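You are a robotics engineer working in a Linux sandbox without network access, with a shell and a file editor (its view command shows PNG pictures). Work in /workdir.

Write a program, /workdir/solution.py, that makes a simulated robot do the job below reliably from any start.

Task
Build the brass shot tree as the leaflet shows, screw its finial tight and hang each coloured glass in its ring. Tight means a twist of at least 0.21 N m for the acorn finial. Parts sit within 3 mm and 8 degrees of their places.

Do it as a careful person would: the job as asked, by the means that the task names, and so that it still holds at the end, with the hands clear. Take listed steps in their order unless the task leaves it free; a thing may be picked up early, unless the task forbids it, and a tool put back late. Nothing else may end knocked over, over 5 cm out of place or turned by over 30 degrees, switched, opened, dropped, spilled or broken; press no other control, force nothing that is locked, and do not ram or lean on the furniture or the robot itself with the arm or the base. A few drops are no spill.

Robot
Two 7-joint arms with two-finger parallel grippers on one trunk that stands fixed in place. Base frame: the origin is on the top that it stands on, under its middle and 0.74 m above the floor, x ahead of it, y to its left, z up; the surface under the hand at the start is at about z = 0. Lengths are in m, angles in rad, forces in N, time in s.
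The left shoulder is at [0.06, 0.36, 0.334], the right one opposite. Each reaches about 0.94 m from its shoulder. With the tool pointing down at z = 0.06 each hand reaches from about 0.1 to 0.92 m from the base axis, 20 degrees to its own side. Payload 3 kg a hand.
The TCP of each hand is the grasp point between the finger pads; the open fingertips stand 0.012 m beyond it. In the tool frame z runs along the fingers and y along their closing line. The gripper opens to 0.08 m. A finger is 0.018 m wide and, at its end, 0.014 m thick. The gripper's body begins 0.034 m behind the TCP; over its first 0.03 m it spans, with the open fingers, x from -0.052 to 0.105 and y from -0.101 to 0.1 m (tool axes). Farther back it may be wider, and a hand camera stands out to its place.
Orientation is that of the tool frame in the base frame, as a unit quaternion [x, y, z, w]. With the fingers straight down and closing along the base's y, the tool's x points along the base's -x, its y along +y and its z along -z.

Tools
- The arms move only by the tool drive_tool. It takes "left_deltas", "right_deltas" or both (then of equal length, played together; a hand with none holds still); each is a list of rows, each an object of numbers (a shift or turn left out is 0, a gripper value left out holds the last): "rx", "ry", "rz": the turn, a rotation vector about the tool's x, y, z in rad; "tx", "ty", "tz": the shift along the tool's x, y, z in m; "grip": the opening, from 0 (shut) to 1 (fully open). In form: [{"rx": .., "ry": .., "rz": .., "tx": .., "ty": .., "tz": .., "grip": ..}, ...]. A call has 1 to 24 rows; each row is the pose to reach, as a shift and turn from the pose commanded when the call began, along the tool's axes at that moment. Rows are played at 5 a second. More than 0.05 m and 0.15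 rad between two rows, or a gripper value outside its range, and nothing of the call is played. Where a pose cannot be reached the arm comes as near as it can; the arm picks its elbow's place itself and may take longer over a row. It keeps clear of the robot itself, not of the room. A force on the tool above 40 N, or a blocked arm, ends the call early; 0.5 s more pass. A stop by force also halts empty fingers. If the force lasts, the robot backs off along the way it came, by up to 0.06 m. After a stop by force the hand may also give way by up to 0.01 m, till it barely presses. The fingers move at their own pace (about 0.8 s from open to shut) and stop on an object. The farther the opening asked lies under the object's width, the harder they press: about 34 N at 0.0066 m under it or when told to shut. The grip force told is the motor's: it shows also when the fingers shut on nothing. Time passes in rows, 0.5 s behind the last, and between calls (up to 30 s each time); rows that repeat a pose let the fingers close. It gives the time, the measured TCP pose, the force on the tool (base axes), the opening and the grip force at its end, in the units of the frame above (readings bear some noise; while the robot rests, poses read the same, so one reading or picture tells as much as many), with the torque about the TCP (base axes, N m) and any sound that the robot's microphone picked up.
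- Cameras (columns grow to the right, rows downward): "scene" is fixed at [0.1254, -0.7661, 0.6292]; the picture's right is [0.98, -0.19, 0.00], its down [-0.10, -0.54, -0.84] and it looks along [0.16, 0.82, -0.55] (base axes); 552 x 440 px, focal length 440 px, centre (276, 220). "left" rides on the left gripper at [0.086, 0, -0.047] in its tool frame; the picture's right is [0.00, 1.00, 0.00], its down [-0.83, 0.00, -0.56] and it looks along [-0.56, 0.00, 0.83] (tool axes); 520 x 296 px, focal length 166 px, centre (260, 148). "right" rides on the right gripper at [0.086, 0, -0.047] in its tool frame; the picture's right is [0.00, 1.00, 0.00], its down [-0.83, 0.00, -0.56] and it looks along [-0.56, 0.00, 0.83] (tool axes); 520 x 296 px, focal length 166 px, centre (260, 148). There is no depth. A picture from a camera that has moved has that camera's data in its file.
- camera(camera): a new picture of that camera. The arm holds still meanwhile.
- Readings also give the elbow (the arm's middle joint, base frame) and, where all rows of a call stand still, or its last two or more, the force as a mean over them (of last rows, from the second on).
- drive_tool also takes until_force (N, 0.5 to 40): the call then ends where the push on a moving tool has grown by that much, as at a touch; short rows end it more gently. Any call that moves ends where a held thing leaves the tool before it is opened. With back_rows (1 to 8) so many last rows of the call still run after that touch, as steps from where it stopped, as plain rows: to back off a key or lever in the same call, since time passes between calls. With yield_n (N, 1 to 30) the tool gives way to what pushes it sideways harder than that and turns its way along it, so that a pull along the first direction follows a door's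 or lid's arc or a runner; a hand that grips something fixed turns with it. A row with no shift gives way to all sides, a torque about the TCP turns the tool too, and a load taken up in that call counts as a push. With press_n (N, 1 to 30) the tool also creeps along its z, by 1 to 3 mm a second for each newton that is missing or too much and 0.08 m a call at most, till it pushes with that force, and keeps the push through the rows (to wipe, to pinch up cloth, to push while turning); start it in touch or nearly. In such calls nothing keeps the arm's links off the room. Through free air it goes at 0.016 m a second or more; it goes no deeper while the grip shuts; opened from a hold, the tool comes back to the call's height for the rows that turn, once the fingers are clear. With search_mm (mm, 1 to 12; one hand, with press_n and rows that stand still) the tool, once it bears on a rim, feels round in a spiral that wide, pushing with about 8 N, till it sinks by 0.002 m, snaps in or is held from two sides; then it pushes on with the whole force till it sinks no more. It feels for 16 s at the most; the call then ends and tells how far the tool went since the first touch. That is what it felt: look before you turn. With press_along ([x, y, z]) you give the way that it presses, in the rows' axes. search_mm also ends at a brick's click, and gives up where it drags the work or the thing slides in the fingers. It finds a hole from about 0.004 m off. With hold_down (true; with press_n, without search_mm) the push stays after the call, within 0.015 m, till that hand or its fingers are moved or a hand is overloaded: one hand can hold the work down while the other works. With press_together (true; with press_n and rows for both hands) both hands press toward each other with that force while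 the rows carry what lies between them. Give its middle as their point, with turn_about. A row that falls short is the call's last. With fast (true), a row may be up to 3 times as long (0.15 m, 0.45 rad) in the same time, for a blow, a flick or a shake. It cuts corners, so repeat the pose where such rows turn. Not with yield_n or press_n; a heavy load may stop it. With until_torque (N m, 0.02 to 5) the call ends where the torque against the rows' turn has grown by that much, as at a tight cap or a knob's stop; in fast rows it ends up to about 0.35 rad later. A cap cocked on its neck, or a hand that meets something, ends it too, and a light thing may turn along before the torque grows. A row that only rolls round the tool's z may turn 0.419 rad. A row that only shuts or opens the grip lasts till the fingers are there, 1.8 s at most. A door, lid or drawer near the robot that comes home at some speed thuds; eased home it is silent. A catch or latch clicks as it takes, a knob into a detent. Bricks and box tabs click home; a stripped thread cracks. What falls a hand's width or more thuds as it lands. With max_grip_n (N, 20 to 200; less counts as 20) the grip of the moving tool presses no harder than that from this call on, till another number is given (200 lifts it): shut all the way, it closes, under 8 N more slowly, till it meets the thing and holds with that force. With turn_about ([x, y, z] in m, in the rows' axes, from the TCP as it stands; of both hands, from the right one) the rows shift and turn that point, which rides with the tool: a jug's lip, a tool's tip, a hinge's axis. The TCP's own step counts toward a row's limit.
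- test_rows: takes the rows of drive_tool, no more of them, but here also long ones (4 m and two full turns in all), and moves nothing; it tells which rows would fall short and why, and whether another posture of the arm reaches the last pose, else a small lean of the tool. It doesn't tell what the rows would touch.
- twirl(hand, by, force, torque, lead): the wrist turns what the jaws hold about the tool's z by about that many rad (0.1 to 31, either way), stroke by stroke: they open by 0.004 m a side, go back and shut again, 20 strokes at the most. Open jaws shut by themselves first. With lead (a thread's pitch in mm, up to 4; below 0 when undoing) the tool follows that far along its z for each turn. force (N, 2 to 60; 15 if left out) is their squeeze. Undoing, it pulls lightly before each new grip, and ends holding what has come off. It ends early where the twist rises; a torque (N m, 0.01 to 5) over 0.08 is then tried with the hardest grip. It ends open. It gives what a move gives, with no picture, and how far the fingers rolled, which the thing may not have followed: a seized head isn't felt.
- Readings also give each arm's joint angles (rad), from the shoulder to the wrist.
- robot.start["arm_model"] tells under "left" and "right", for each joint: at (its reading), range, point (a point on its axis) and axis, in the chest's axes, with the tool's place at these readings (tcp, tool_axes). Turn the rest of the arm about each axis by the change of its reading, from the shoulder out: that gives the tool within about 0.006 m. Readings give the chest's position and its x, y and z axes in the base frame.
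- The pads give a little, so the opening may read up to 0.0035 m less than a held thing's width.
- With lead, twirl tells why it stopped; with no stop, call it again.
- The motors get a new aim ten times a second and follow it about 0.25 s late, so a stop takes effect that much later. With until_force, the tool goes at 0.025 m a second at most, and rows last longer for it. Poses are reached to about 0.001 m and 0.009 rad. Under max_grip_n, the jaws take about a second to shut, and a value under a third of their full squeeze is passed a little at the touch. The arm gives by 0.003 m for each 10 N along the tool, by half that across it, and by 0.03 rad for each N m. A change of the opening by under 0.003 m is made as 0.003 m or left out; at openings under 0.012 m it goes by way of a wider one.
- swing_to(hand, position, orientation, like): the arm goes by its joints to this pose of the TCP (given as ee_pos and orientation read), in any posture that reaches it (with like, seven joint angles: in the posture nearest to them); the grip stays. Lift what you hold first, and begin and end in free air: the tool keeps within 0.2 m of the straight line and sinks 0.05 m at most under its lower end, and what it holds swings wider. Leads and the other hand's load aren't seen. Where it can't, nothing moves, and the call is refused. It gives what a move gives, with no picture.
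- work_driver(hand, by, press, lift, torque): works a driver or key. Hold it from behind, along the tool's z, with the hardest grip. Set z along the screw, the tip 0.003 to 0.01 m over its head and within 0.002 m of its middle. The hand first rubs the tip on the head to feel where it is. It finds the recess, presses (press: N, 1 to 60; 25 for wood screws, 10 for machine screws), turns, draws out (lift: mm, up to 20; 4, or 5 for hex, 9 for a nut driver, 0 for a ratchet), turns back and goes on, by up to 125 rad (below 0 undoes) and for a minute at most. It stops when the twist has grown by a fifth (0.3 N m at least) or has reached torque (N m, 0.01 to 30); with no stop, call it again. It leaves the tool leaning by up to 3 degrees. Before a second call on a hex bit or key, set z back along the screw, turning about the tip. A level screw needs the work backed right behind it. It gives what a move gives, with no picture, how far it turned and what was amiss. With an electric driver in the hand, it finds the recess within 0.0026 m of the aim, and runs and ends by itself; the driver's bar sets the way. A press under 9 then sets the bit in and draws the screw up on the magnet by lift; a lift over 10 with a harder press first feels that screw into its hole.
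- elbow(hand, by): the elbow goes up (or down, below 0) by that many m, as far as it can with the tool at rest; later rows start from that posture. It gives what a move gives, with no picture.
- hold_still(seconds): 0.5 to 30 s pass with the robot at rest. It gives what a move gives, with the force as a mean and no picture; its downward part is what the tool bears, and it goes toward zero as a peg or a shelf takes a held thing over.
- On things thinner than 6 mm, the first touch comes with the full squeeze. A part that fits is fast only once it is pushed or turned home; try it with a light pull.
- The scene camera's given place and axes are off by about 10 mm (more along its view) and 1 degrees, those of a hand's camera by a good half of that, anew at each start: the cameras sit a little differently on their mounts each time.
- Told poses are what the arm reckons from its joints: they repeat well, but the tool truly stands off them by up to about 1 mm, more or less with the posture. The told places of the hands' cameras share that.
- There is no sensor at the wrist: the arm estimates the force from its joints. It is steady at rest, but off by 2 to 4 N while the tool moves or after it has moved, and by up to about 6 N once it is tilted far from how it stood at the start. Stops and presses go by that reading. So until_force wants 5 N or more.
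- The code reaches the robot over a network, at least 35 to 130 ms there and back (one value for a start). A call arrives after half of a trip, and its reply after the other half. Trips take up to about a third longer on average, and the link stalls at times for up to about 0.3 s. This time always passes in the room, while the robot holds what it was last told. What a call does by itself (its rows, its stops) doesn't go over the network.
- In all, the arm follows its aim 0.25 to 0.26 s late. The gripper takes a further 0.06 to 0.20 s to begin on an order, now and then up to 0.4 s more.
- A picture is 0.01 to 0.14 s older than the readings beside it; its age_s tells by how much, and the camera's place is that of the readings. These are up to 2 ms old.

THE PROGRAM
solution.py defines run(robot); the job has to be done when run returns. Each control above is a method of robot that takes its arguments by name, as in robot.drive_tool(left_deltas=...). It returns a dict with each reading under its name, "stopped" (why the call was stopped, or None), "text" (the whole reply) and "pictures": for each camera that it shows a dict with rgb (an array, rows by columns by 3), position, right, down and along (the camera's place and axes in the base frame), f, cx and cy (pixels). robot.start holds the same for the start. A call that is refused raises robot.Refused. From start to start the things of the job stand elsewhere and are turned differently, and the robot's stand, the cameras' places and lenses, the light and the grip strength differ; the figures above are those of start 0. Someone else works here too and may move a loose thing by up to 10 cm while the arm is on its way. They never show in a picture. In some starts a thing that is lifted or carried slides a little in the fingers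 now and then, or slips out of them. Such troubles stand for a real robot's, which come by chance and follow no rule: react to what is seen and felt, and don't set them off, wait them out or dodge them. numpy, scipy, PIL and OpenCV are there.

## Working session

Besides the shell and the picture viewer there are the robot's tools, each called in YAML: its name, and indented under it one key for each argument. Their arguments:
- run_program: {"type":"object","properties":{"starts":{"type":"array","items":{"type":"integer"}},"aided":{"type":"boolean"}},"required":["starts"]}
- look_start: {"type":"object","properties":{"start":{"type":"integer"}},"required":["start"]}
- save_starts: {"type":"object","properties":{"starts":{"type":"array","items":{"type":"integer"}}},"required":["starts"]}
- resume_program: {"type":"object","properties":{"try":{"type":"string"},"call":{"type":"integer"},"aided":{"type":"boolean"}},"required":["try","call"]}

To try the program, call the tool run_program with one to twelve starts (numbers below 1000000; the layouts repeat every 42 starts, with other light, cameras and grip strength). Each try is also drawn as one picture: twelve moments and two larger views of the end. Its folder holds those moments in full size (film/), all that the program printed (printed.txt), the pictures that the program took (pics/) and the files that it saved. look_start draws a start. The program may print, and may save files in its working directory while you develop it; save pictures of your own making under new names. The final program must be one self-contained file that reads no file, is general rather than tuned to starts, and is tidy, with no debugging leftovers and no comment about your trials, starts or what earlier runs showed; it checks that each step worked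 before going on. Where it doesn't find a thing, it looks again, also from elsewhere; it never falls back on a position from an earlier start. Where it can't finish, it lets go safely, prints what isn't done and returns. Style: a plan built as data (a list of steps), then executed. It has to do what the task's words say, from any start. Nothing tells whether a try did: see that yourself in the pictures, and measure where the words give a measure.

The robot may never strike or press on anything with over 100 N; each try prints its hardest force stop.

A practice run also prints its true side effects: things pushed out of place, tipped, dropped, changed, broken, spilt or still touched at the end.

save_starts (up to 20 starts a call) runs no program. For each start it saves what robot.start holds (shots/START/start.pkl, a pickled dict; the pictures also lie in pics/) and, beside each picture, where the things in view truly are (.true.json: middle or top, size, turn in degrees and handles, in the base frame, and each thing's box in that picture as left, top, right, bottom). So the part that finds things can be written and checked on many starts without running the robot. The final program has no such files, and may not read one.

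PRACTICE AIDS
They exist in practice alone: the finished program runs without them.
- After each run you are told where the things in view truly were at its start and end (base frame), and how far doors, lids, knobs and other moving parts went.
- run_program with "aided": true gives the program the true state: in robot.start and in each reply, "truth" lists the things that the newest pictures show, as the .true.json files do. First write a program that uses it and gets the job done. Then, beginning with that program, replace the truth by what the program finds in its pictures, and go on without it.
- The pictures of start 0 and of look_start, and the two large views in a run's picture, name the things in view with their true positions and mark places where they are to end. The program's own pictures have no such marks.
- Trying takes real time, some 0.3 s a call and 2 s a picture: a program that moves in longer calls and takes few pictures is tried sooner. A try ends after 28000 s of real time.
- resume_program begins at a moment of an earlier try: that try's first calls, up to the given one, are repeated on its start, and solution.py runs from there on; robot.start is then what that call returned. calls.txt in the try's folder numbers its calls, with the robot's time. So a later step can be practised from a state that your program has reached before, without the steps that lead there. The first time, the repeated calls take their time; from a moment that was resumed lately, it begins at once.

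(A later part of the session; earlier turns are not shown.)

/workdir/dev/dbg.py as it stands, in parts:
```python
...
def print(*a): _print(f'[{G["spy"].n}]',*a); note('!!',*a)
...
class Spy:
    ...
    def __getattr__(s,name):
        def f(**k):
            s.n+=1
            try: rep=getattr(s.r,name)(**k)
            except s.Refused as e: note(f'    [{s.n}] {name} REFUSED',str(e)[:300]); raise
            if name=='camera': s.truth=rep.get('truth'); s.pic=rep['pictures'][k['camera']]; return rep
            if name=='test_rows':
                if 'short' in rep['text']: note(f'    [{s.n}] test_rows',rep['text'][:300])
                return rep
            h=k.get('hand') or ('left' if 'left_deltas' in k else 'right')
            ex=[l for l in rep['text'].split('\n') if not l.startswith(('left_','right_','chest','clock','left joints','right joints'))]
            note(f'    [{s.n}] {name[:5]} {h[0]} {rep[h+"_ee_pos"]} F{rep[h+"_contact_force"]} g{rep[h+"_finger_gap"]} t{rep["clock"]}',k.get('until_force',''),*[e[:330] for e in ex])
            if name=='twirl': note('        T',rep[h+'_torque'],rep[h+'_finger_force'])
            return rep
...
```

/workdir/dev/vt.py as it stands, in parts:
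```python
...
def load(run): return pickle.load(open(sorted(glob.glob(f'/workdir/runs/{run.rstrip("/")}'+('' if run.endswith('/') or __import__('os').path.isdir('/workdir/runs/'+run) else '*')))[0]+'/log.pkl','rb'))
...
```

```bash
cd /workdir; cat /tmp/mock5.txt | cut -c1-60 | awk '{print $1,$2}' | tr '\n' ';'; echo; grep -n "!!" runs/049_start23/log.txt | head -48 | cut -c1-170; grep -n "force on\|over 40\|above 40\|40 N" runs/049_start23/log.txt | cut -c1-400
```

```text
0 ok;1 ok;2 ok;3 ok;4 ok;5 ok;6 ok;7 ok;8 ok;9 ok;10 ok;11 ok;12 ok;13 ok;14 ok;15 ok;hang the;hang the;hang the;Traceback (most;File "/workdir/dev/mock.py",;for n;~~~~~^^^ ;File "/workdir/dev/mock.py",;for step;~~~~~~~~~~~~~^^^^^^ ;File "<string>",;File "<string>",;File "<string>",;File "<string>",;File "<string>",;File "<string>",;AttributeError: 'V';
66:!! aside blue glass
87:!! thread the long arm: INJECTED drop of the blue glass
97:!! pick_out blue glass True like 0.80 from (405.4 -7.3 259.8) to (423.9 92.3 43.0) tilt 180 ERR (0.9 1.3 -3.0) tilt 180/180
98:!! aside blue glass
164:!! thread the long arm: INJECTED drop of the long arm
176:!! pick_out long arm True like 0.90 from (379.9 270.4 311.9) to (376.3 270.1 8.9) tilt 0 ERR (0.3 0.1 -0.1) yaw -0.1 tilt 0/0
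249:!! thread the sleeve: INJECTED drop of the sleeve
259:!! pick_out sleeve True like 0.87 from (187.1 180.8 237.1) to (124.9 199.3 9.8) tilt 90 ERR (-0.1 -0.7 -0.2) tilt 90/90
281:!! thread the sleeve: INJECTED drop of the sleeve
291:!! pick_out sleeve False like 0.03 from (292.9 279.0 224.5) to (292.9 279.0 224.5) tilt 13 ERR (-47.1 -111.0 214.5) tilt 13/90
313:!! pick_out sleeve True like 0.77 from (292.9 279.0 224.5) to (339.7 389.7 9.8) tilt 90 ERR (-0.3 -0.3 -0.2) tilt 90/90
353:!! thread the sleeve: the sleeve is not seen in its place
387:!! thread the medium arm: INJECTED drop of the medium arm
397:!! pick_out medium arm True like 0.90 from (349.1 355.3 224.0) to (349.1 363.3 8.9) tilt 0 ERR (0.1 0.3 -0.1) yaw -0.3 tilt 0/0
440:!! REACH RING medium arm ERR (-0.6 1.7 -0.1) yaw 0.0 tilt 0/0 off 5.1
457:!! aside green glass
489:!! aside blue glass
497:!! thread the sleeve: the blue glass is not where it was
508:!! pick_out blue glass True like 0.85 from (297.1 186.2 29.0) to (243.8 157.7 29.0) tilt 0 ERR (-0.2 -0.3 0.0) tilt 0/0
509:!! aside blue glass
531:!! thread the sleeve: INJECTED drop of the blue glass
542:!! pick_out blue glass True like 0.63 from (244.7 160.1 285.3) to (319.3 298.8 20.9) tilt 79 ERR (-1.7 0.8 -1.1) tilt 79/79
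611:!! thread the short arm: INJECTED drop of the short arm
619:!! pick_out short arm True like 0.90 from (386.8 458.7 257.6) to (391.7 444.6 8.9) tilt 0 ERR (-0.3 -0.4 -0.1) yaw -0.0 tilt 0/0
659:!! REACH RING short arm ERR (-0.4 -0.8 -0.1) yaw 0.8 tilt 0/0 off 5.9
674:!! aside finial
675:!! aside orange glass
694:!! set_on the finial: INJECTED drop of the orange glass
707:!! pick_out orange glass True like 0.74 from (258.1 86.4 230.9) to (403.0 26.6 20.9) tilt 79 ERR (-1.0 0.6 -1.1) tilt 79/79
708:!! aside orange glass
709:!! set_on the finial: there is no way to take the orange glass
710:!! aside orange glass
711:!! aside orange glass
755:!! set_on the finial: the hand met something on its way to the orange glass
769:!! pick_out orange glass True like 0.61 from (403.6 26.8 20.9) to (396.3 10.5 20.9) tilt 79 ERR (0.3 -0.5 -0.1) tilt 79/80
770:!! aside orange glass
806:!! aside finial
826:!! set_on the finial: INJECTED drop of the finial
838:!! pick_out finial True like 0.78 from (333.0 119.9 299.4) to (156.2 246.1 12.7) tilt 102 ERR (0.2 -0.9 0.7) tilt 102/103
839:!! aside finial
880:!! pick_out finial True like 0.69 from (219.0 140.0 12.7) to (212.4 141.3 12.7) tilt 102 ERR (-0.6 0.3 0.7) tilt 102/103
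1021:!! hang the green glass: INJECTED drop of the green glass
1033:!! pick_out green glass True like 0.81 from (83.4 74.1 238.6) to (177.6 261.1 29.0) tilt 0 ERR (-0.4 0.1 0.0) tilt 0/0
1124:!! hang the orange glass: INJECTED drop of the orange glass
1132:!! pick_out orange glass False like 0.02 from (381.8 455.6 250.5) to (381.8 455.6 250.5) tilt 17 ERR (-14.2 263.6 130.5) tilt 17/0
1154:!! pick_out orange glass False like 0.02 from (381.8 455.6 250.5) to (381.8 455.6 250.5) tilt 17 ERR (-14.2 263.6 130.5) tilt 17/0
1174:!! pick_out orange glass False like 0.02 from (381.8 455.6 250.5) to (381.8 455.6 250.5) tilt 17 ERR (-14.2 263.6 130.5) tilt 17/0
1175:!! hang the orange glass: the orange glass was not found
136:    [113] drive l [0.4194, -0.1392, 0.0511] F[1.1, -0.7, 0.2] g0.0462 t225.2 6.0 stopped in row 13 (left hand): the force on the tool changed by as much as was asked; the commanded pose now lies on the row's line, as far along as the tool got
208:    [171] drive r [0.4629, 0.1205, 0.2129] F[-0.3, 1.8, -0.3] g0.0278 t328.2 6.0 stopped in row 10 (right hand): the force on the tool changed by as much as was asked; the commanded pose now lies on the row's line, as far along as the tool got
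209:    [172] drive r [0.4626, 0.1206, 0.2122] F[-0.7, 1.2, -0.6] g0.0278 t329.4 7.0 stopped in row 3 (right hand): the force on the tool changed by as much as was asked; the commanded pose now lies on the row's line, as far along as the tool got
222:    [181] drive r [0.4627, 0.1207, 0.2127] F[-0.1, -1.1, 0.4] g0.0278 t338.7 6.0 stopped in row 11 (right hand): the force on the tool changed by as much as was asked; the commanded pose now lies on the row's line, as far along as the tool got
223:    [182] drive r [0.4623, 0.1201, 0.1958] F[1.9, -1.0, -1.6] g0.0278 t341.0 7.0 stopped in row 9 (right hand): the force on the tool changed by as much as was asked; the commanded pose now lies on the row's line, as far along as the tool got
224:    [183] drive r [0.4624, 0.1203, 0.1929] F[1.9, -0.3, -2.2] g0.0278 t342.2 8.0 stopped in row 3 (right hand): the force on the tool changed by as much as was asked; the commanded pose now lies on the row's line, as far along as the tool got
225:    [184] drive r [0.4624, 0.1203, 0.1927] F[1.0, -1.2, -1.1] g0.0278 t343.4 8.0 stopped in row 3 (right hand): the force on the tool changed by as much as was asked; the commanded pose now lies on the row's line, as far along as the tool got
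347:    [286] drive r [0.4636, 0.1165, 0.1876] F[-0.9, 1.8, -1.4] g0.0199 t511.3 6.0 stopped in row 24 (right hand): the force on the tool changed by as much as was asked; the commanded pose now lies on the row's line, as far along as the tool got
482:    [394] drive r [0.3789, 0.34, 0.049] F[0.6, 0.9, 3.0] g0.0466 t699.2 6.0 stopped in row 13 (right hand): the force on the tool changed by as much as was asked; the commanded pose now lies on the row's line, as far along as the tool got
651:    [527] drive l [0.4629, 0.1215, 0.2044] F[-0.1, -0.8, -3.8] g0.0278 t910.6 6.0 stopped in row 13 (left hand): the force on the tool changed by as much as was asked; the commanded pose now lies on the row's line, as far along as the tool got
753:    [606] drive r [0.4003, 0.0192, 0.0322] F[0.4, 1.2, -0.7] g0.08 t1076.5 6.0 stops so far: 1, the hardest at 40 N stopped in row 5 (right hand): the force on the tool passed its limit at 40 N (the readings are from after the stop); the commanded pose is now the measured one
754:    [607] drive r [0.4005, 0.0198, 0.0316] F[-0.2, 0.6, -0.2] g0.08 t1077.5 7.0 stops so far: 1, the hardest at 40 N stopped in row 2 (right hand): the force on the tool changed by as much as was asked; the commanded pose now lies on the row's line, as far along as the tool got
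756:    [608] drive r [0.4, 0.0179, 0.0436] F[0.2, -0.2, -2.6] g0.08 t1078.3  stops so far: 1, the hardest at 40 N
757:    [609] drive r [0.3217, 0.0053, 0.0451] F[1.0, 0.6, -0.1] g0.08 t1079.4  stops so far: 1, the hardest at 40 N
758:    [610] drive r [0.3191, 0.0041, 0.1141] F[1.0, 0.5, 0.3] g0.08 t1080.4  stops so far: 1, the hardest at 40 N
759:    [611] drive r [0.3215, 0.0055, 0.3505] F[-1.0, 0.4, -0.9] g0.08 t1082.3  stops so far: 1, the hardest at 40 N
760:    [612] swing r [0.5056, -0.4131, 0.3871] F[1.1, 0.8, 0.6] g0.08 t1085.0  stops so far: 1, the hardest at 40 N
761:    [613] swing r [0.2593, -0.7402, 0.4044] F[1.2, 1.4, -0.2] g0.08 t1087.0  stops so far: 1, the hardest at 40 N
762:    [614] swing l [0.4514, 0.0996, 0.3501] F[0.5, 0.3, -1.0] g0.0655 t1089.8  stops so far: 1, the hardest at 40 N
763:    [615] drive l [0.4515, 0.0998, 0.3501] F[0.5, 0.3, -1.0] g0.0795 t1090.8  stops so far: 1, the hardest at 40 N
765:    [617] swing l [0.2516, -0.0805, 0.3498] F[1.3, 0.9, -1.5] g0.0795 t1092.7  stops so far: 1, the hardest at 40 N
767:    [619] swing l [0.4516, -0.0839, 0.3496] F[-0.1, 0.8, -2.6] g0.0795 t1094.9  stops so far: 1, the hardest at 40 N
771:    [621] swing l [0.5671, 0.4268, 0.3933] F[0.3, 0.4, -1.4] g0.0795 t1106.3  stops so far: 1, the hardest at 40 N
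772:    [622] swing l [0.2595, 0.7399, 0.4043] F[-0.4, -1.0, -1.4] g0.0795 t1108.4  stops so far: 1, the hardest at 40 N
773:    [623] swing r [0.4779, -0.5288, 0.384] F[-0.9, -0.4, 0.6] g0.08 t1110.7  stops so far: 1, the hardest at 40 N
774:    [624] swing r [0.5076, -0.2115, 0.3656] F[-0.5, 0.2, -0.2] g0.08 t1112.8  stops so far: 1, the hardest at 40 N
775:    [625] swing r [0.3137, 0.0616, 0.35] F[1.8, 0.5, 0.1] g0.08 t1114.9  stops so far: 1, the hardest at 40 N
777:    [627] drive r [0.314, 0.0604, 0.3497] F[1.2, 1.2, 0.9] g0.066 t1115.9  stops so far: 1, the hardest at 40 N
778:    [628] drive r [0.3133, 0.061, 0.1006] F[-0.2, -0.1, 0.7] g0.066 t1118.3  stops so far: 1, the hardest at 40 N
782:    [630] drive r [0.31, 0.0635, 0.0297] F[0.3, 0.3, 1.7] g0.066 t1122.0 6.0 stops so far: 1, the hardest at 40 N
783:    [631] drive r [0.3783, 0.0213, 0.0305] F[-1.6, 1.6, -0.3] g0.066 t1126.0 6.0 stops so far: 1, the hardest at 40 N
784:    [632] drive r [0.3792, 0.0215, 0.0246] F[-0.4, 0.8, 0.8] g0.066 t1127.0 6.0 stops so far: 1, the hardest at 40 N
787:    [634] drive r [0.3812, 0.0188, 0.0248] F[-0.5, 1.9, 0.3] g0.066 t1127.8  stops so far: 1, the hardest at 40 N
788:    [635] drive r [0.3818, 0.0184, 0.0235] F[0.1, 1.4, -0.2] g0.066 t1128.6  stops so far: 1, the hardest at 40 N
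789:    [636] drive r [0.3818, 0.0184, 0.0236] F[0.2, 1.2, -0.1] g0.0457 t1130.3  stops so far: 1, the hardest at 40 N
790:    [637] drive r [0.3779, 0.021, 0.0308] F[1.4, 0.4, -1.0] g0.0457 t1131.0  stops so far: 1, the hardest at 40 N
791:    [638] drive r [0.3102, 0.0634, 0.0293] F[0.5, 0.7, -0.8] g0.0457 t1132.2  stops so far: 1, the hardest at 40 N
792:    [639] drive r [0.3134, 0.0613, 0.1004] F[0.2, 1.1, -0.1] g0.0457 t1133.5  stops so far: 1, the hardest at 40 N
793:    [640] drive r [0.3141, 0.0608, 0.3502] F[0.2, 1.7, -0.1] g0.0457 t1135.7  stops so far: 1, the hardest at 40 N
794:    [641] swing r [0.3056, -0.0129, 0.3431] F[1.1, 2.4, 0.2] g0.0457 t1138.7  stops so far: 1, the hardest at 40 N
795:    [642] swing r [0.3006, -0.0803, 0.3495] F[1.0, 1.4, 0.1] g0.0457 t1141.2  stops so far: 1, the hardest at 40 N
799:    [645] drive r [0.2982, -0.0798, 0.0703] F[1.8, 2.2, 1.9] g0.0457 t1143.8  stops so far: 1, the hardest at 40 N
800:    [646] drive r [0.2995, -0.0813, 0.0461] F[0.1, 1.6, 2.3] g0.0457 t1147.0 6.0 stops so far: 1, the hardest at 40 N
801:    [647] drive r [0.2998, -0.0808, 0.0461] F[-0.1, 1.5, 2.1] g0.0638 t1148.0  stops so far: 1, the hardest at 40 N
802:    [648] drive r [0.3001, -0.0813, 0.1155] F[1.7, 1.4, -0.5] g0.0638 t1149.1  stops so far: 1, the hardest at 40 N
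805:    [650] drive r [0.2992, -0.0796, 0.3505] F[0.5, 0.9, 0.6] g0.0638 t1151.2  stops so far: 1, the hardest at 40 N
807:    [651] swing r [0.3122, 0.022, 0.3295] F[0.5, 0.2, 1.4] g0.0638 t1179.0  stops so far: 1, the hardest at 40 N
808:    [652] swing r [0.3284, 0.1257, 0.3502] F[0.6, -0.3, -1.3] g0.0638 t1181.3  stops so far: 1, the hardest at 40 N
810:    [654] drive r [0.3283, 0.1258, 0.3502] F[0.6, -0.3, -1.4] g0.0539 t1182.3  stops so far: 1, the hardest at 40 N
811:    [655] drive r [0.3294, 0.1263, 0.0863] F[0.9, 0.1, 0.6] g0.0539 t1184.5  stops so far: 1, the hardest at 40 N
815:    [657] drive r [0.3262, 0.1255, 0.0173] F[1.4, 0.3, 3.2] g0.0539 t1188.0 6.0 stops so far: 1, the hardest at 40 N
818:    [659] drive r [0.3252, 0.1257, 0.0177] F[0.8, 0.9, 1.4] g0.0539 t1188.9  stops so far: 1, the hardest at 40 N
819:    [660] drive r [0.3254, 0.126, 0.0167] F[0.6, 1.3, 1.5] g0.0539 t1189.8  stops so far: 1, the hardest at 40 N
820:    [661] drive r [0.325, 0.1261, 0.0166] F[-0.2, 1.0, 1.5] g0.0293 t1191.5  stops so far: 1, the hardest at 40 N
821:    [662] drive r [0.3256, 0.1257, 0.0368] F[-1.5, 1.4, -2.1] g0.0293 t1192.4  stops so far: 1, the hardest at 40 N
822:    [663] drive r [0.3289, 0.1262, 0.0861] F[0.6, 1.6, -2.0] g0.0293 t1193.4  stops so far: 1, the hardest at 40 N
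823:    [664] drive r [0.328, 0.1246, 0.3505] F[0.9, 2.6, -3.0] g0.0293 t1195.6  stops so far: 1, the hardest at 40 N
824:    [665] drive r [0.3281, 0.1253, 0.304] F[0.0, 1.8, 0.0] g0.0293 t1196.5  stops so far: 1, the hardest at 40 N
825:    [666] drive r [0.3282, 0.1252, 0.3047] F[0.6, 2.0, 0.6] g0.0798 t1197.7  heard: thud stops so far: 1, the hardest at 40 N
827:    [667] drive r [0.3277, 0.1253, 0.3506] F[-0.8, 0.6, -1.2] g0.0798 t1198.7  stops so far: 1, the hardest at 40 N
828:    [668] swing r [0.5446, -0.1882, 0.3651] F[-1.4, 2.2, -0.2] g0.0798 t1201.8  stops so far: 1, the hardest at 40 N
829:    [669] swing r [0.4991, -0.534, 0.384] F[0.5, 1.9, 0.1] g0.0798 t1204.0  stops so far: 1, the hardest at 40 N
830:    [670] swing r [0.2595, -0.7403, 0.4047] F[1.6, 1.5, -0.4] g0.0798 t1206.4  stops so far: 1, the hardest at 40 N
831:    [671] swing l [0.4977, 0.4744, 0.3843] F[1.2, -1.7, -1.1] g0.0795 t1209.0  stops so far: 1, the hardest at 40 N
832:    [672] swing l [0.4563, 0.0971, 0.3501] F[0.7, -0.3, -2.1] g0.0795 t1211.5  stops so far: 1, the hardest at 40 N
834:    [674] swing l [0.292, 0.174, 0.3498] F[1.4, -1.2, 1.0] g0.0795 t1213.9  stops so far: 1, the hardest at 40 N
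836:    [676] swing l [0.2757, -0.0636, 0.3503] F[1.3, 0.9, -1.6] g0.0795 t1216.2  stops so far: 1, the hardest at 40 N
840:    [678] swing l [0.5117, 0.3574, 0.3877] F[-0.3, -0.4, -2.5] g0.0795 t1249.0  stops so far: 1, the hardest at 40 N
841:    [679] swing l [0.2596, 0.7394, 0.4045] F[1.8, -1.1, -0.9] g0.0795 t1251.0  stops so far: 1, the hardest at 40 N
842:    [680] swing r [0.5919, -0.3048, 0.3823] F[-0.2, 1.3, 0.5] g0.0798 t1252.8  stops so far: 1, the hardest at 40 N
843:    [681] swing r [0.2653, 0.2396, 0.35] F[-1.6, 2.1, 0.5] g0.0798 t1255.3  stops so far: 1, the hardest at 40 N
845:    [683] drive r [0.2632, 0.2404, 0.3499] F[-0.5, 1.8, 0.3] g0.0457 t1257.3  stops so far: 1, the hardest at 40 N
846:    [684] drive r [0.1641, 0.2403, 0.0867] F[0.0, 1.6, 0.4] g0.0457 t1259.7  stops so far: 1, the hardest at 40 N
850:    [686] drive r [0.164, 0.2412, 0.0163] F[0.4, 0.6, 2.2] g0.0457 t1263.5 6.0 stops so far: 1, the hardest at 40 N
853:    [688] drive r [0.1627, 0.242, 0.017] F[0.6, 1.8, 0.7] g0.0457 t1264.3  stops so far: 1, the hardest at 40 N
854:    [689] drive r [0.1628, 0.242, 0.0169] F[0.6, 2.1, 1.1] g0.0273 t1265.8  stops so far: 1, the hardest at 40 N
855:    [690] drive r [0.162, 0.2415, 0.0376] F[-0.3, 2.3, -0.7] g0.0273 t1266.9  stops so far: 1, the hardest at 40 N
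856:    [691] drive r [0.1643, 0.2404, 0.0861] F[-0.9, 1.9, -1.5] g0.0273 t1267.9  stops so far: 1, the hardest at 40 N
857:    [692] drive r [0.2641, 0.2389, 0.3499] F[0.4, 2.5, -2.6] g0.0273 t1270.3  stops so far: 1, the hardest at 40 N
< truncated lines 130-360 >
...1274, 0.3501] F[0.7, 1.2, -1.8] g0.0796 t1932.7  stops so far: 1, the hardest at 40 N
1252:    [1020] swing l [0.2622, 0.0367, 0.4282] F[1.8, -0.5, -0.9] g0.0796 t1935.0  stops so far: 1, the hardest at 40 N
1253:    [1021] swing l [0.1846, 0.1741, 0.3498] F[0.9, 1.6, -1.5] g0.0796 t1937.6  stops so far: 1, the hardest at 40 N
1256:    [1023] swing l [0.3773, 0.3667, 0.387] F[2.0, -1.1, -0.8] g0.0796 t1948.2  stops so far: 1, the hardest at 40 N
1257:    [1024] swing l [0.2601, 0.74, 0.4041] F[0.0, 0.6, -0.6] g0.0796 t1950.9  stops so far: 1, the hardest at 40 N
1258:    [1025] swing r [0.3874, -0.4603, 0.3498] F[-1.1, 0.3, 1.1] g0.08 t1952.5  stops so far: 1, the hardest at 40 N
1260:    [1027] swing r [0.5193, -0.1547, 0.3498] F[-0.4, 1.7, 1.1] g0.08 t1955.4  stops so far: 1, the hardest at 40 N
1262:    [1029] swing r [0.3819, 0.0845, 0.3498] F[1.1, -0.3, 2.1] g0.08 t1956.8  stops so far: 1, the hardest at 40 N
1264:    [1031] swing r [0.2674, -0.0867, 0.3501] F[0.5, 2.2, 1.3] g0.08 t1959.2  stops so far: 1, the hardest at 40 N
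1266:    [1033] swing r [0.4435, -0.3853, 0.3915] F[-1.0, 0.9, 1.5] g0.08 t1961.9  stops so far: 1, the hardest at 40 N
1267:    [1034] swing r [0.2612, -0.7399, 0.4039] F[-0.2, 1.1, 0.0] g0.08 t1964.4  stops so far: 1, the hardest at 40 N
1268:    [1035] swing l [0.4481, 0.5544, 0.3496] F[-1.6, 0.1, -1.2] g0.0796 t1965.8  stops so far: 1, the hardest at 40 N
1270:    [1037] swing l [0.5017, 0.1385, 0.3502] F[0.4, -0.6, 1.4] g0.0796 t1968.9  stops so far: 1, the hardest at 40 N
1272:    [1039] swing l [0.2993, -0.1842, 0.3497] F[1.9, 0.3, -3.9] g0.0796 t1970.7  stops so far: 1, the hardest at 40 N
1274:    [1041] swing l [0.2783, -0.0773, 0.3843] F[1.6, 1.1, -2.0] g0.0796 t1973.3  stops so far: 1, the hardest at 40 N
1275:    [1042] swing l [0.2664, 0.0546, 0.3497] F[0.0, 1.0, 0.4] g0.0796 t1975.0  stops so far: 1, the hardest at 40 N
1279:    [1044] swing l [0.4333, 0.2931, 0.3502] F[0.9, -1.3, -0.3] g0.0796 t1985.4  stops so far: 1, the hardest at 40 N
1281:    [1046] swing l [0.5292, 0.4601, 0.3504] F[2.0, -1.2, -1.8] g0.0796 t1987.4  stops so far: 1, the hardest at 40 N
1283:    [1048] swing l [0.3366, 0.5246, 0.35] F[-0.1, -2.9, -2.8] g0.0796 t1989.5  stops so far: 1, the hardest at 40 N
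1286:    [1050] swing l [0.2602, 0.7396, 0.4042] F[-0.8, -0.1, -1.9] g0.0796 t1991.8  stops so far: 1, the hardest at 40 N
1287:    [1051] swing r [0.3865, -0.4635, 0.3499] F[-0.8, 2.6, -0.1] g0.08 t1994.0  stops so far: 1, the hardest at 40 N
1289:    [1053] swing r [0.5187, -0.253, 0.3498] F[-0.1, 0.1, 2.2] g0.08 t1995.8  stops so far: 1, the hardest at 40 N
1291:    [1055] swing r [0.4182, 0.0732, 0.3503] F[-0.7, 1.2, 1.4] g0.08 t1998.5  stops so far: 1, the hardest at 40 N
1293:    [1057] swing r [0.2468, -0.0163, 0.3502] F[-0.1, 1.5, 1.7] g0.08 t2001.2  stops so far: 1, the hardest at 40 N
1295:    [1059] swing r [0.47, -0.3601, 0.3881] F[-0.7, 2.4, 0.0] g0.08 t2003.4  stops so far: 1, the hardest at 40 N
1296:    [1060] swing r [0.2598, -0.7407, 0.4042] F[-0.3, 0.8, 0.6] g0.08 t2005.5  stops so far: 1, the hardest at 40 N
1297:    [1061] swing l [0.3771, 0.3736, 0.3499] F[0.2, -1.0, 0.9] g0.0796 t2007.4  stops so far: 1, the hardest at 40 N
1299:    [1063] swing l [0.5201, 0.199, 0.3496] F[1.8, 0.3, -1.4] g0.0796 t2009.5  stops so far: 1, the hardest at 40 N
1301:    [1065] swing l [0.3482, -0.2362, 0.3502] F[-0.1, -0.7, 0.2] g0.0796 t2012.5  stops so far: 1, the hardest at 40 N
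1303:    [1067] swing l [0.2905, -0.0631, 0.4339] F[-0.1, -0.2, 0.2] g0.0796 t2015.6  stops so far: 1, the hardest at 40 N
1304:    [1068] swing l [0.2158, 0.1408, 0.3496] F[0.2, 1.1, 0.5] g0.0796 t2017.8  stops so far: 1, the hardest at 40 N
1307:    [1070] swing l [0.4068, 0.3738, 0.385] F[1.1, -0.9, -0.4] g0.0796 t2027.7  stops so far: 1, the hardest at 40 N
1308:    [1071] swing l [0.2596, 0.7399, 0.4041] F[-1.0, -1.3, -0.4] g0.0796 t2029.9  stops so far: 1, the hardest at 40 N
1309:    [1072] swing r [0.3796, -0.4237, 0.3496] F[-0.8, 2.5, 0.4] g0.08 t2031.6  stops so far: 1, the hardest at 40 N
1311:    [1074] swing r [0.5206, -0.1717, 0.3497] F[-0.1, 0.8, 2.3] g0.08 t2033.7  stops so far: 1, the hardest at 40 N
1313:    [1076] swing r [0.3492, 0.1719, 0.3496] F[-1.0, 1.6, 1.5] g0.08 t2036.4  stops so far: 1, the hardest at 40 N
1315:    [1078] swing r [0.2706, 0.0817, 0.3927] F[-0.2, 1.0, 0.8] g0.08 t2039.0  stops so far: 1, the hardest at 40 N
1316:    [1079] swing r [0.2179, -0.037, 0.3504] F[0.5, 2.3, 1.2] g0.08 t2040.7  stops so far: 1, the hardest at 40 N
1318:    [1081] swing r [0.4529, -0.3462, 0.3931] F[-0.6, 2.7, 1.1] g0.08 t2042.9  stops so far: 1, the hardest at 40 N
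1319:    [1082] swing r [0.2599, -0.7403, 0.4044] F[0.7, 1.9, -0.7] g0.08 t2044.8  stops so far: 1, the hardest at 40 N
1320:    [1083] swing l [0.4356, 0.5409, 0.3498] F[-1.1, -1.1, 0.6] g0.0796 t2046.4  stops so far: 1, the hardest at 40 N
1322:    [1085] swing l [0.5198, 0.1747, 0.3503] F[0.2, 0.2, -1.5] g0.0796 t2048.7  stops so far: 1, the hardest at 40 N
1324:    [1087] swing l [0.3799, -0.1433, 0.3501] F[1.4, 0.5, -1.6] g0.0796 t2051.3  stops so far: 1, the hardest at 40 N
1328:    [1089] swing l [0.4045, 0.2967, 0.3499] F[1.6, 0.2, -1.8] g0.0796 t2064.8  stops so far: 1, the hardest at 40 N
1330:    [1091] swing l [0.5407, 0.433, 0.3494] F[-1.8, 0.1, -3.5] g0.0796 t2066.9  stops so far: 1, the hardest at 40 N
1332:    [1093] swing l [0.3543, 0.547, 0.3498] F[0.7, -0.5, 0.6] g0.0796 t2068.8  stops so far: 1, the hardest at 40 N
1335:    [1095] swing l [0.26, 0.7398, 0.4047] F[1.1, -1.6, -1.6] g0.0796 t2071.2  stops so far: 1, the hardest at 40 N
1336:    [1096] swing r [0.4485, -0.3806, 0.3497] F[0.8, 2.0, 0.2] g0.08 t2073.8  stops so far: 1, the hardest at 40 N
1338:    [1098] swing r [0.5199, -0.225, 0.3503] F[-0.1, -0.3, 1.5] g0.08 t2075.4  stops so far: 1, the hardest at 40 N
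1340:    [1100] swing r [0.3725, 0.0873, 0.35] F[-0.9, 2.1, 0.9] g0.08 t2077.9  stops so far: 1, the hardest at 40 N
1342:    [1102] swing r [0.5489, -0.392, 0.394] F[-0.8, 0.6, 2.0] g0.08 t2080.0  stops so far: 1, the hardest at 40 N
1343:    [1103] swing r [0.2607, -0.7399, 0.4038] F[0.8, 0.3, 0.1] g0.08 t2082.6  stops so far: 1, the hardest at 40 N
1344:    [1104] swing l [0.4553, 0.3859, 0.3499] F[-1.9, 1.1, 1.0] g0.0796 t2084.3  stops so far: 1, the hardest at 40 N
1346:    [1106] swing l [0.5188, 0.2973, 0.3505] F[0.6, -1.2, -1.9] g0.0796 t2086.6  stops so far: 1, the hardest at 40 N
1348:    [1108] swing l [0.323, -0.1034, 0.3496] F[1.5, 1.6, -1.8] g0.0796 t2089.2  stops so far: 1, the hardest at 40 N
1350:    [1110] swing l [0.2719, 0.0497, 0.393] F[-1.3, -0.4, -1.4] g0.0796 t2091.8  stops so far: 1, the hardest at 40 N
1351:    [1111] swing l [0.2205, 0.1903, 0.3492] F[0.1, 1.4, -1.4] g0.0796 t2093.4  stops so far: 1, the hardest at 40 N
1354:    [1113] swing l [0.3846, 0.3931, 0.388] F[-0.3, -1.5, -2.4] g0.0796 t2104.1  stops so far: 1, the hardest at 40 N
1355:    [1114] swing l [0.2597, 0.7404, 0.4043] F[-0.7, -2.3, -0.9] g0.0796 t2106.1  stops so far: 1, the hardest at 40 N
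1356:    [1115] swing r [0.4176, -0.3685, 0.3502] F[0.9, 2.2, 1.6] g0.08 t2108.8  stops so far: 1, the hardest at 40 N
1358:    [1117] swing r [0.4994, -0.1168, 0.3496] F[-0.2, 0.6, 2.1] g0.08 t2110.8  stops so far: 1, the hardest at 40 N
1360:    [1119] swing r [0.3389, 0.0572, 0.3505] F[0.8, 1.4, 1.5] g0.08 t2112.1  stops so far: 1, the hardest at 40 N
1362:    [1121] swing r [0.2176, -0.1137, 0.3502] F[1.3, 1.8, 1.7] g0.08 t2115.4  stops so far: 1, the hardest at 40 N
1364:    [1123] swing r [0.4188, -0.3668, 0.3842] F[-0.7, 2.8, 0.2] g0.08 t2117.8  stops so far: 1, the hardest at 40 N
1365:    [1124] swing r [0.2597, -0.7399, 0.4041] F[1.2, 2.6, 0.6] g0.08 t2120.0  stops so far: 1, the hardest at 40 N
1366:    [1125] swing l [0.4285, 0.3831, 0.3494] F[-2.3, 1.1, 0.1] g0.0796 t2121.7  stops so far: 1, the hardest at 40 N
1368:    [1127] swing l [0.5204, 0.2642, 0.3502] F[0.6, -0.4, -0.5] g0.0796 t2123.4  stops so far: 1, the hardest at 40 N
1372:    [1129] swing l [0.4887, 0.303, 0.3498] F[-0.6, -0.2, -1.5] g0.0796 t2135.2  stops so far: 1, the hardest at 40 N
1374:    [1131] swing l [0.517, 0.5272, 0.3502] F[2.2, 0.1, 0.3] g0.0796 t2137.2  stops so far: 1, the hardest at 40 N
1376:    [1133] swing l [0.3172, 0.4714, 0.3499] F[0.9, -1.5, -2.2] g0.0796 t2139.3  stops so far: 1, the hardest at 40 N
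1379:    [1135] swing l [0.26, 0.7406, 0.404] F[-0.1, 0.5, -0.7] g0.0796 t2141.7  stops so far: 1, the hardest at 40 N
1380:    [1136] swing r [0.4698, -0.4689, 0.3495] F[-0.2, 0.6, 1.0] g0.08 t2143.1  stops so far: 1, the hardest at 40 N
1382:    [1138] swing r [0.5095, -0.1203, 0.3501] F[-0.9, 1.9, 1.3] g0.08 t2145.9  stops so far: 1, the hardest at 40 N
1384:    [1140] swing r [0.3892, 0.0048, 0.3499] F[2.1, 0.9, 1.1] g0.08 t2148.3  stops so far: 1, the hardest at 40 N
1386:    [1142] swing r [0.2809, -0.0887, 0.4061] F[2.0, 3.3, 2.1] g0.08 t2150.2  stops so far: 1, the hardest at 40 N
1387:    [1143] swing r [0.1985, -0.1621, 0.35] F[1.4, 1.5, 2.5] g0.08 t2151.8  stops so far: 1, the hardest at 40 N
1389:    [1145] swing r [0.3844, -0.371, 0.3886] F[-0.4, 3.4, 0.6] g0.08 t2154.6  stops so far: 1, the hardest at 40 N
1390:    [1146] swing r [0.2603, -0.7406, 0.4042] F[1.6, 2.6, 1.4] g0.08 t2157.2  stops so far: 1, the hardest at 40 N
1391:    [1147] swing l [0.4264, 0.456, 0.3496] F[-1.7, -1.3, 1.9] g0.0796 t2158.8  stops so far: 1, the hardest at 40 N
1393:    [1149] swing l [0.4782, 0.2401, 0.3501] F[0.1, 0.0, -2.1] g0.0796 t2161.4  stops so far: 1, the hardest at 40 N
1395:    [1151] swing l [0.2982, -0.1643, 0.3498] F[1.0, -1.6, 0.7] g0.0796 t2164.2  stops so far: 1, the hardest at 40 N
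1398:    [1153] swing l [0.5673, 0.3447, 0.3994] F[-0.4, 0.1, -1.0] g0.0796 t2174.7  stops so far: 1, the hardest at 40 N
1399:    [1154] swing l [0.2611, 0.7401, 0.4046] F[-0.7, -1.9, -0.3] g0.0796 t2177.7  stops so far: 1, the hardest at 40 N
1400:    [1155] swing r [0.4224, -0.5347, 0.35] F[-0.4, 1.6, 0.5] g0.08 t2179.2  stops so far: 1, the hardest at 40 N
1402:    [1157] swing r [0.5205, -0.1118, 0.3505] F[-0.6, 1.5, 2.1] g0.08 t2181.8  stops so far: 1, the hardest at 40 N
1404:    [1159] swing r [0.3527, 0.0917, 0.35] F[0.5, 0.4, 0.9] g0.08 t2183.1  stops so far: 1, the hardest at 40 N
1406:    [1161] swing r [0.291, 0.0229, 0.3668] F[1.7, 2.8, 0.7] g0.08 t2185.1  stops so far: 1, the hardest at 40 N
1407:    [1162] swing r [0.242, -0.0569, 0.35] F[0.5, 2.9, 1.5] g0.08 t2187.1  stops so far: 1, the hardest at 40 N
1409:    [1164] swing r [0.4512, -0.3665, 0.3813] F[0.0, 1.9, 0.8] g0.08 t2189.4  stops so far: 1, the hardest at 40 N
1410:    [1165] swing r [0.2609, -0.7396, 0.4043] F[0.1, 2.3, 0.4] g0.08 t2192.3  stops so far: 1, the hardest at 40 N
1411:    [1166] swing l [0.4318, 0.3755, 0.3502] F[-0.3, 0.1, -1.3] g0.0796 t2194.9  stops so far: 1, the hardest at 40 N
1413:    [1168] swing l [0.5211, 0.179, 0.3498] F[1.1, -0.2, -1.6] g0.0796 t2196.7  stops so far: 1, the hardest at 40 N
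1415:    [1170] swing l [0.378, 0.0886, 0.367] F[1.9, 0.4, -1.8] g0.0796 t2198.8  stops so far: 1, the hardest at 40 N
1416:    [1171] swing l [0.2395, 0.0673, 0.3494] F[-2.6, 0.9, -2.3] g0.0796 t2201.3  stops so far: 1, the hardest at 40 N
1420:    [1173] swing l [0.4104, 0.2966, 0.3501] F[1.1, 0.6, -1.3] g0.0796 t2214.3  stops so far: 1, the hardest at 40 N
1422:    [1175] swing l [0.5383, 0.4391, 0.3497] F[-0.4, 0.5, -2.3] g0.0796 t2216.4  stops so far: 1, the hardest at 40 N
1424:    [1177] swing l [0.3498, 0.543, 0.3496] F[2.2, 1.3, 0.2] g0.0796 t2218.4  stops so far: 1, the hardest at 40 N
1427:    [1179] swing l [0.2599, 0.7398, 0.4042] F[-0.2, -1.0, 0.0] g0.0796 t2221.5  stops so far: 1, the hardest at 40 N
1428:    [1180] swing r [0.4615, -0.4702, 0.3495] F[-1.4, 1.9, 1.9] g0.08 t2223.0  stops so far: 1, the hardest at 40 N
1430:    [1182] swing r [0.5204, -0.1508, 0.3494] F[0.2, 1.6, 2.0] g0.08 t2224.9  stops so far: 1, the hardest at 40 N
1432:    [1184] swing r [0.3565, -0.0058, 0.3502] F[1.2, 1.9, 0.9] g0.08 t2227.3  stops so far: 1, the hardest at 40 N
1434:    [1186] swing r [0.2854, -0.1041, 0.397] F[1.5, 2.7, 1.2] g0.08 t2229.3  stops so far: 1, the hardest at 40 N
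1435:    [1187] swing r [0.2284, -0.1617, 0.3497] F[0.7, 1.4, 2.9] g0.08 t2231.0  stops so far: 1, the hardest at 40 N
1437:    [1189] swing r [0.3931, -0.391, 0.387] F[0.3, 2.4, 0.6] g0.08 t2233.8  stops so far: 1, the hardest at 40 N
1438:    [1190] swing r [0.2602, -0.7405, 0.4041] F[1.0, 2.7, 1.2] g0.08 t2236.4  stops so far: 1, the hardest at 40 N
1439:    [1191] swing l [0.3821, 0.4491, 0.35] F[0.1, 0.8, 0.2] g0.0796 t2237.9  stops so far: 1, the hardest at 40 N
1441:    [1193] swing l [0.4923, 0.2508, 0.3497] F[1.5, -0.9, -0.5] g0.0796 t2240.4  stops so far: 1, the hardest at 40 N
1443:    [1195] swing l [0.3583, 0.1595, 0.381] F[1.1, 0.8, -2.4] g0.0796 t2243.1  stops so far: 1, the hardest at 40 N
1444:    [1196] swing l [0.2215, 0.1251, 0.3496] F[-0.8, -1.1, -1.8] g0.0796 t2244.8  stops so far: 1, the hardest at 40 N
1447:    [1198] swing l [0.4122, 0.3738, 0.384] F[0.3, 1.4, -2.2] g0.0796 t2255.8  stops so far: 1, the hardest at 40 N
1448:    [1199] swing l [0.2601, 0.7398, 0.4043] F[0.7, 0.5, -1.1] g0.0796 t2258.1  stops so far: 1, the hardest at 40 N
1449:    [1200] swing r [0.3899, -0.3504, 0.3497] F[0.0, 1.1, 0.8] g0.08 t2260.3  stops so far: 1, the hardest at 40 N
1451:    [1202] swing r [0.5203, -0.1055, 0.3502] F[-0.3, 2.0, 3.4] g0.08 t2262.6  stops so far: 1, the hardest at 40 N
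1453:    [1204] swing r [0.3769, 0.1444, 0.3501] F[0.7, -0.6, 1.3] g0.08 t2264.4  stops so far: 1, the hardest at 40 N
1455:    [1206] swing r [0.3139, 0.0557, 0.3795] F[1.2, 3.3, 1.1] g0.08 t2266.2  stops so far: 1, the hardest at 40 N
1456:    [1207] swing r [0.2538, -0.0485, 0.3499] F[0.4, 2.6, 2.6] g0.08 t2267.8  stops so far: 1, the hardest at 40 N
1458:    [1209] swing r [0.4581, -0.369, 0.3805] F[-0.5, 2.3, 1.0] g0.08 t2270.9  stops so far: 1, the hardest at 40 N
1459:    [1210] swing r [0.2599, -0.7403, 0.4044] F[0.9, 1.5, 1.2] g0.08 t2273.1  stops so far: 1, the hardest at 40 N
1460:    [1211] swing l [0.4605, 0.5254, 0.35] F[1.0, -1.4, -0.5] g0.0796 t2275.3  stops so far: 1, the hardest at 40 N
1462:    [1213] swing l [0.5199, 0.1185, 0.3505] F[0.1, 0.9, -1.5] g0.0796 t2278.4  stops so far: 1, the hardest at 40 N
1464:    [1215] swing l [0.3198, -0.259, 0.35] F[1.2, -0.3, -0.8] g0.0796 t2280.6  stops so far: 1, the hardest at 40 N
1466:    [1217] swing l [0.222, -0.143, 0.4206] F[1.4, -0.7, -0.8] g0.0796 t2283.8  stops so far: 1, the hardest at 40 N
1467:    [1218] swing l [0.1793, 0.0405, 0.3497] F[-1.3, -1.1, -1.5] g0.0796 t2285.8  stops so far: 1, the hardest at 40 N
1472:    [1220] swing l [0.4412, 0.326, 0.3935] F[1.8, 1.4, -0.2] g0.0796 t2297.2  stops so far: 1, the hardest at 40 N
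1473:    [1221] swing l [0.2589, 0.7407, 0.4043] F[0.9, 0.2, -0.9] g0.0796 t2299.3  stops so far: 1, the hardest at 40 N
```

```bash
cd /workdir; grep -n -A75 "pick_out sleeve True like 0.45" runs/049_start29/log.txt | cut -c1-170 | grep -v "swing"; grep -B14 "sat badly" runs/049_start29/log.txt | cut -c1-170
```

```text
394:!! pick_out sleeve True like 0.45 from (235.6 85.5 330.8) to (599.9 -212.1 23.0) tilt 0 ERR (340.9 -166.1 13.0) tilt 0/90
397-  GRASP sleeve left (532.1 358.3 14.9) yaw 71 tilt 6 cost 1.4 out 0
398-    [330] drive l [0.5322, 0.3578, 0.3502] F[-1.2, 0.0, -0.3] g0.0382 t606.5 
399-    [331] drive l [0.5323, 0.3583, 0.0843] F[1.0, 1.3, 1.1] g0.0382 t608.6 
400-    [332] pic 74 left
401-  confirm sleeve True like 0.79 shift (0.3 0.4 0.0) ERR (-0.6 -0.4 -0.2) tilt 90/90
402-  neighbours sho 0.94:0.74
403-    [333] drive l [0.5324, 0.3585, 0.0152] F[-0.8, -1.0, -0.3] g0.0382 t612.2 6.0
404-    [334] pic 75 left
405-  confirm sleeve True like 0.68 shift (0.3 -0.2 0.0) ERR (-0.3 -0.5 -0.2) tilt 90/90
406-    [335] drive l [0.5323, 0.3583, 0.0154] F[-0.9, -1.0, -0.4] g0.0382 t613.1 
407-    [336] drive l [0.5327, 0.3589, 0.0143] F[0.3, -2.4, -1.1] g0.0382 t613.9 
408-    [337] drive l [0.5327, 0.3587, 0.0143] F[0.0, -2.0, -1.2] g0.0198 t615.0 
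409-    [338] drive l [0.5325, 0.3591, 0.0341] F[1.1, 0.1, -1.9] g0.0198 t616.0 
410-    [339] drive l [0.5322, 0.3583, 0.0849] F[-0.5, -0.4, -2.7] g0.0198 t617.0 
411-    [340] drive l [0.5324, 0.3583, 0.3506] F[0.8, 1.5, -1.1] g0.0198 t619.3 
414-    [344] pic 76 left
415-!! thread the sleeve: the stand is not where it was
420-    [349] pic 77 right
423-    [352] pic 78 right
425-    [354] pic 79 right
427-    [356] pic 80 right
432-    [362] pic 81 left
433-!! thread the sleeve: the stand is not where it was
438-    [367] pic 82 right
440-    [369] pic 83 right
442-    [371] pic 84 right
444-    [373] pic 85 right
449-    [379] pic 86 left
450-!! thread the sleeve: the stand is not where it was
451-!! Stopped: could not thread the sleeve. Not done: thread the sleeve, thread the medium arm, true_up the medium arm, thread the sleeve, thread the short arm, true_up 
454-    [383] pic 87 left
455-  grip sleeve True sup 0.83/51 slide (0.2 -0.0 0.1) [ 0.  -2.9 -0.1] ERR (-0.3 -1.2 0.1) tilt 93/86
456-  neighbours
457-    [384] drive l [0.5734, 0.3588, 0.0405] F[1.1, 3.3, -0.8] g0.0198 t687.0 
458-    [385] drive l [0.5721, 0.3589, 0.0145] F[0.7, 2.4, 2.1] g0.0198 t690.4 6.0
459-    [386] drive l [0.5721, 0.3586, 0.0134] F[0.3, 1.2, 0.6] g0.0377 t691.4 
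460-    [387] drive l [0.5735, 0.3591, 0.0839] F[1.4, 1.3, -1.4] g0.0377 t693.3 
461-    [388] pic 88 left
462-  confirm sleeve True like 0.80 shift (-1.0 0.8 0.0) ERR (-0.5 -0.9 -0.2) tilt 90/90
463-    [389] drive l [0.5728, 0.3595, 0.3509] F[1.5, 0.3, 0.1] g0.0377 t695.5 
466-    [392] drive l [0.4242, -0.0373, 0.3502] F[0.2, 0.2, -1.2] g0.08 t702.1 
467-    [393] pic 89 left
469-    [395] pic 90 left
    [253] drive l [0.2824, 0.2139, 0.0864] F[-0.3, -0.2, -2.6] g0.02 t466.6 
    [254] drive l [0.2834, 0.2147, 0.3509] F[-0.5, -0.1, -3.2] g0.02 t468.8 
    [255] swing l [0.392, 0.2305, 0.343] F[2.3, 1.7, -2.7] g0.02 t471.0 
    [256] swing l [0.532, 0.3579, 0.3495] F[2.7, 3.2, -1.8] g0.02 t472.8 
    [258] pic 52 left
  grip sleeve True sup 0.79/58 slide (0.9 -0.0 0.4) [ 0.  -2.8 -0.2] ERR (-0.2 -0.6 0.2) tilt 93/90
  neighbours sho 0.89:0.81
    [259] drive l [0.5344, 0.3599, 0.042] F[1.5, 2.7, -0.2] g0.02 t475.5 
    [260] drive l [0.5329, 0.359, 0.0184] F[3.6, 2.0, 2.2] g0.02 t478.6 6.0
    [261] drive l [0.5327, 0.3591, 0.0173] F[3.7, 2.4, 0.7] g0.0382 t479.6 
    [262] drive l [0.5327, 0.3588, 0.0872] F[3.3, 2.6, -0.3] g0.0382 t481.5 
    [263] pic 53 left
  confirm sleeve True like 0.89 shift (-0.3 -0.0 0.0) ERR (-0.9 -0.7 -0.2) tilt 90/90
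    [264] drive l [0.5328, 0.3589, 0.3506] F[4.1, 3.6, -0.3] g0.0382 t483.8 
!! thread the sleeve: the sleeve sat badly in the fingers
```

```bash
cd /workdir/dev; sed -i "s/'left joints','right joints'/'left joints','right joints','stops so far'/" dbg.py; grep -A3 "^15 ok" /tmp/mock5.txt | cut -c1-200; sed -n 742,755p ../runs/049_start23/log.txt | cut -c1-150; cat > /tmp/y3.py <<'EOF'
import pickle,sys
D=pickle.load(open(f'/workdir/runs/{sys.argv[1]}/log.pkl','rb')); last=None
for i,l in enumerate(D['log']):
    T={t['name']:t for t in l['truth'] or []}
    if 'tree stand' not in T: continue
    s=T['tree stand']; o=[]
    for k in ('long','medium','short'):
        t=T.get(k+' tree arm')
        o.append(round((t['yaw']-s['yaw']+30)%60-30) if t and t['centre'][2]>0.06 and abs(t['centre'][0]-s['centre'][0])<0.003 and t['centre'][2]<0.2 else None)
    if last: o=[a if a is not None else b for a,b in zip(o,last)]
    if o!=last: print(i,l['call'],l['step'],s['yaw'],o)
    last=o
EOF
python /tmp/y3.py 049_start23; python /tmp/y3.py 049_start16
```

```text
15 ok calls 293 pics 91 cpu 112 (lay 28) R:fin+12 L:ora-12 L:lon L:sle R:med R:sle L:sho L:fin-18 R:gre+12 R:gre L:ora L:ora L:blu+12 L:blu+12
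hang the blue glass: there is no way to take the blue glass
hang the blue glass: there is no way to take the blue glass
hang the blue glass: there is no way to take the blue glass
    [597] swing l [0.2596, 0.7403, 0.4044] F[-1.3, -0.6, -2.9] g0.0655 t1059.2 
    [598] swing r [0.5054, -0.4143, 0.3855] F[1.4, 0.6, 0.9] g0.08 t1062.0 
    [599] swing r [0.3193, 0.0049, 0.3499] F[-1.0, 0.0, -0.7] g0.08 t1064.0 
  GRASP orange glass right (399.2 18.4 22.3) yaw -171 tilt -48 cost 64.4 out 2
    [601] drive r [0.3202, 0.0058, 0.3497] F[-0.9, -0.2, -0.3] g0.08 t1065.6 
    [602] drive r [0.32, 0.0045, 0.1145] F[0.3, 0.3, 0.6] g0.08 t1067.5 
    [603] pic 118 right
  confirm orange glass True like 0.77 shift (0.6 0.2 0.0) ERR (-0.4 0.8 -1.1) tilt 79/79
  neighbours blu 0.95:0.73 fin 0.81:0.74
    [604] drive r [0.3215, 0.0051, 0.0442] F[-1.0, -0.2, 0.9] g0.08 t1071.4 6.0
    [605] drive r [0.4004, 0.0182, 0.044] F[-0.3, 0.1, 0.4] g0.08 t1075.1 6.0
    [606] drive r [0.4003, 0.0192, 0.0322] F[0.4, 1.2, -0.7] g0.08 t1076.5 6.0 stops so far: 1, the hardest at 40 N stopped in row 5 (right hand): the
    [607] drive r [0.4005, 0.0198, 0.0316] F[-0.2, 0.6, -0.2] g0.08 t1077.5 7.0 stops so far: 1, the hardest at 40 N stopped in row 2 (right hand): th
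!! set_on the finial: the hand met something on its way to the orange glass
0 4 find the parts 11.0 [None, None, None]
36 187 thread the long arm 11.0 [2, None, None]
73 358 thread the medium arm 11.0 [2, 5, None]
75 372 true_up the medium arm 11.0 [2, 1, None]
106 531 thread the short arm 11.0 [2, 1, 5]
108 543 true_up the short arm 11.0 [2, 1, 1]
111 566 set_on the finial 11.0 [9, 3, 3]
147 771 tighten the finial 11.0 [8, 2, 3]
0 5 find the parts 90.0 [None, None, None]
41 189 thread the long arm 90.0 [5, None, None]
43 201 true_up the long arm 90.0 [0, None, None]
46 223 thread the sleeve 90.0 [4, None, None]
76 373 thread the medium arm 90.0 [4, 5, None]
78 385 true_up the medium arm 90.0 [4, 1, None]
89 444 thread the short arm 90.0 [4, 1, 5]
91 456 true_up the short arm 90.0 [4, 1, 0]
```

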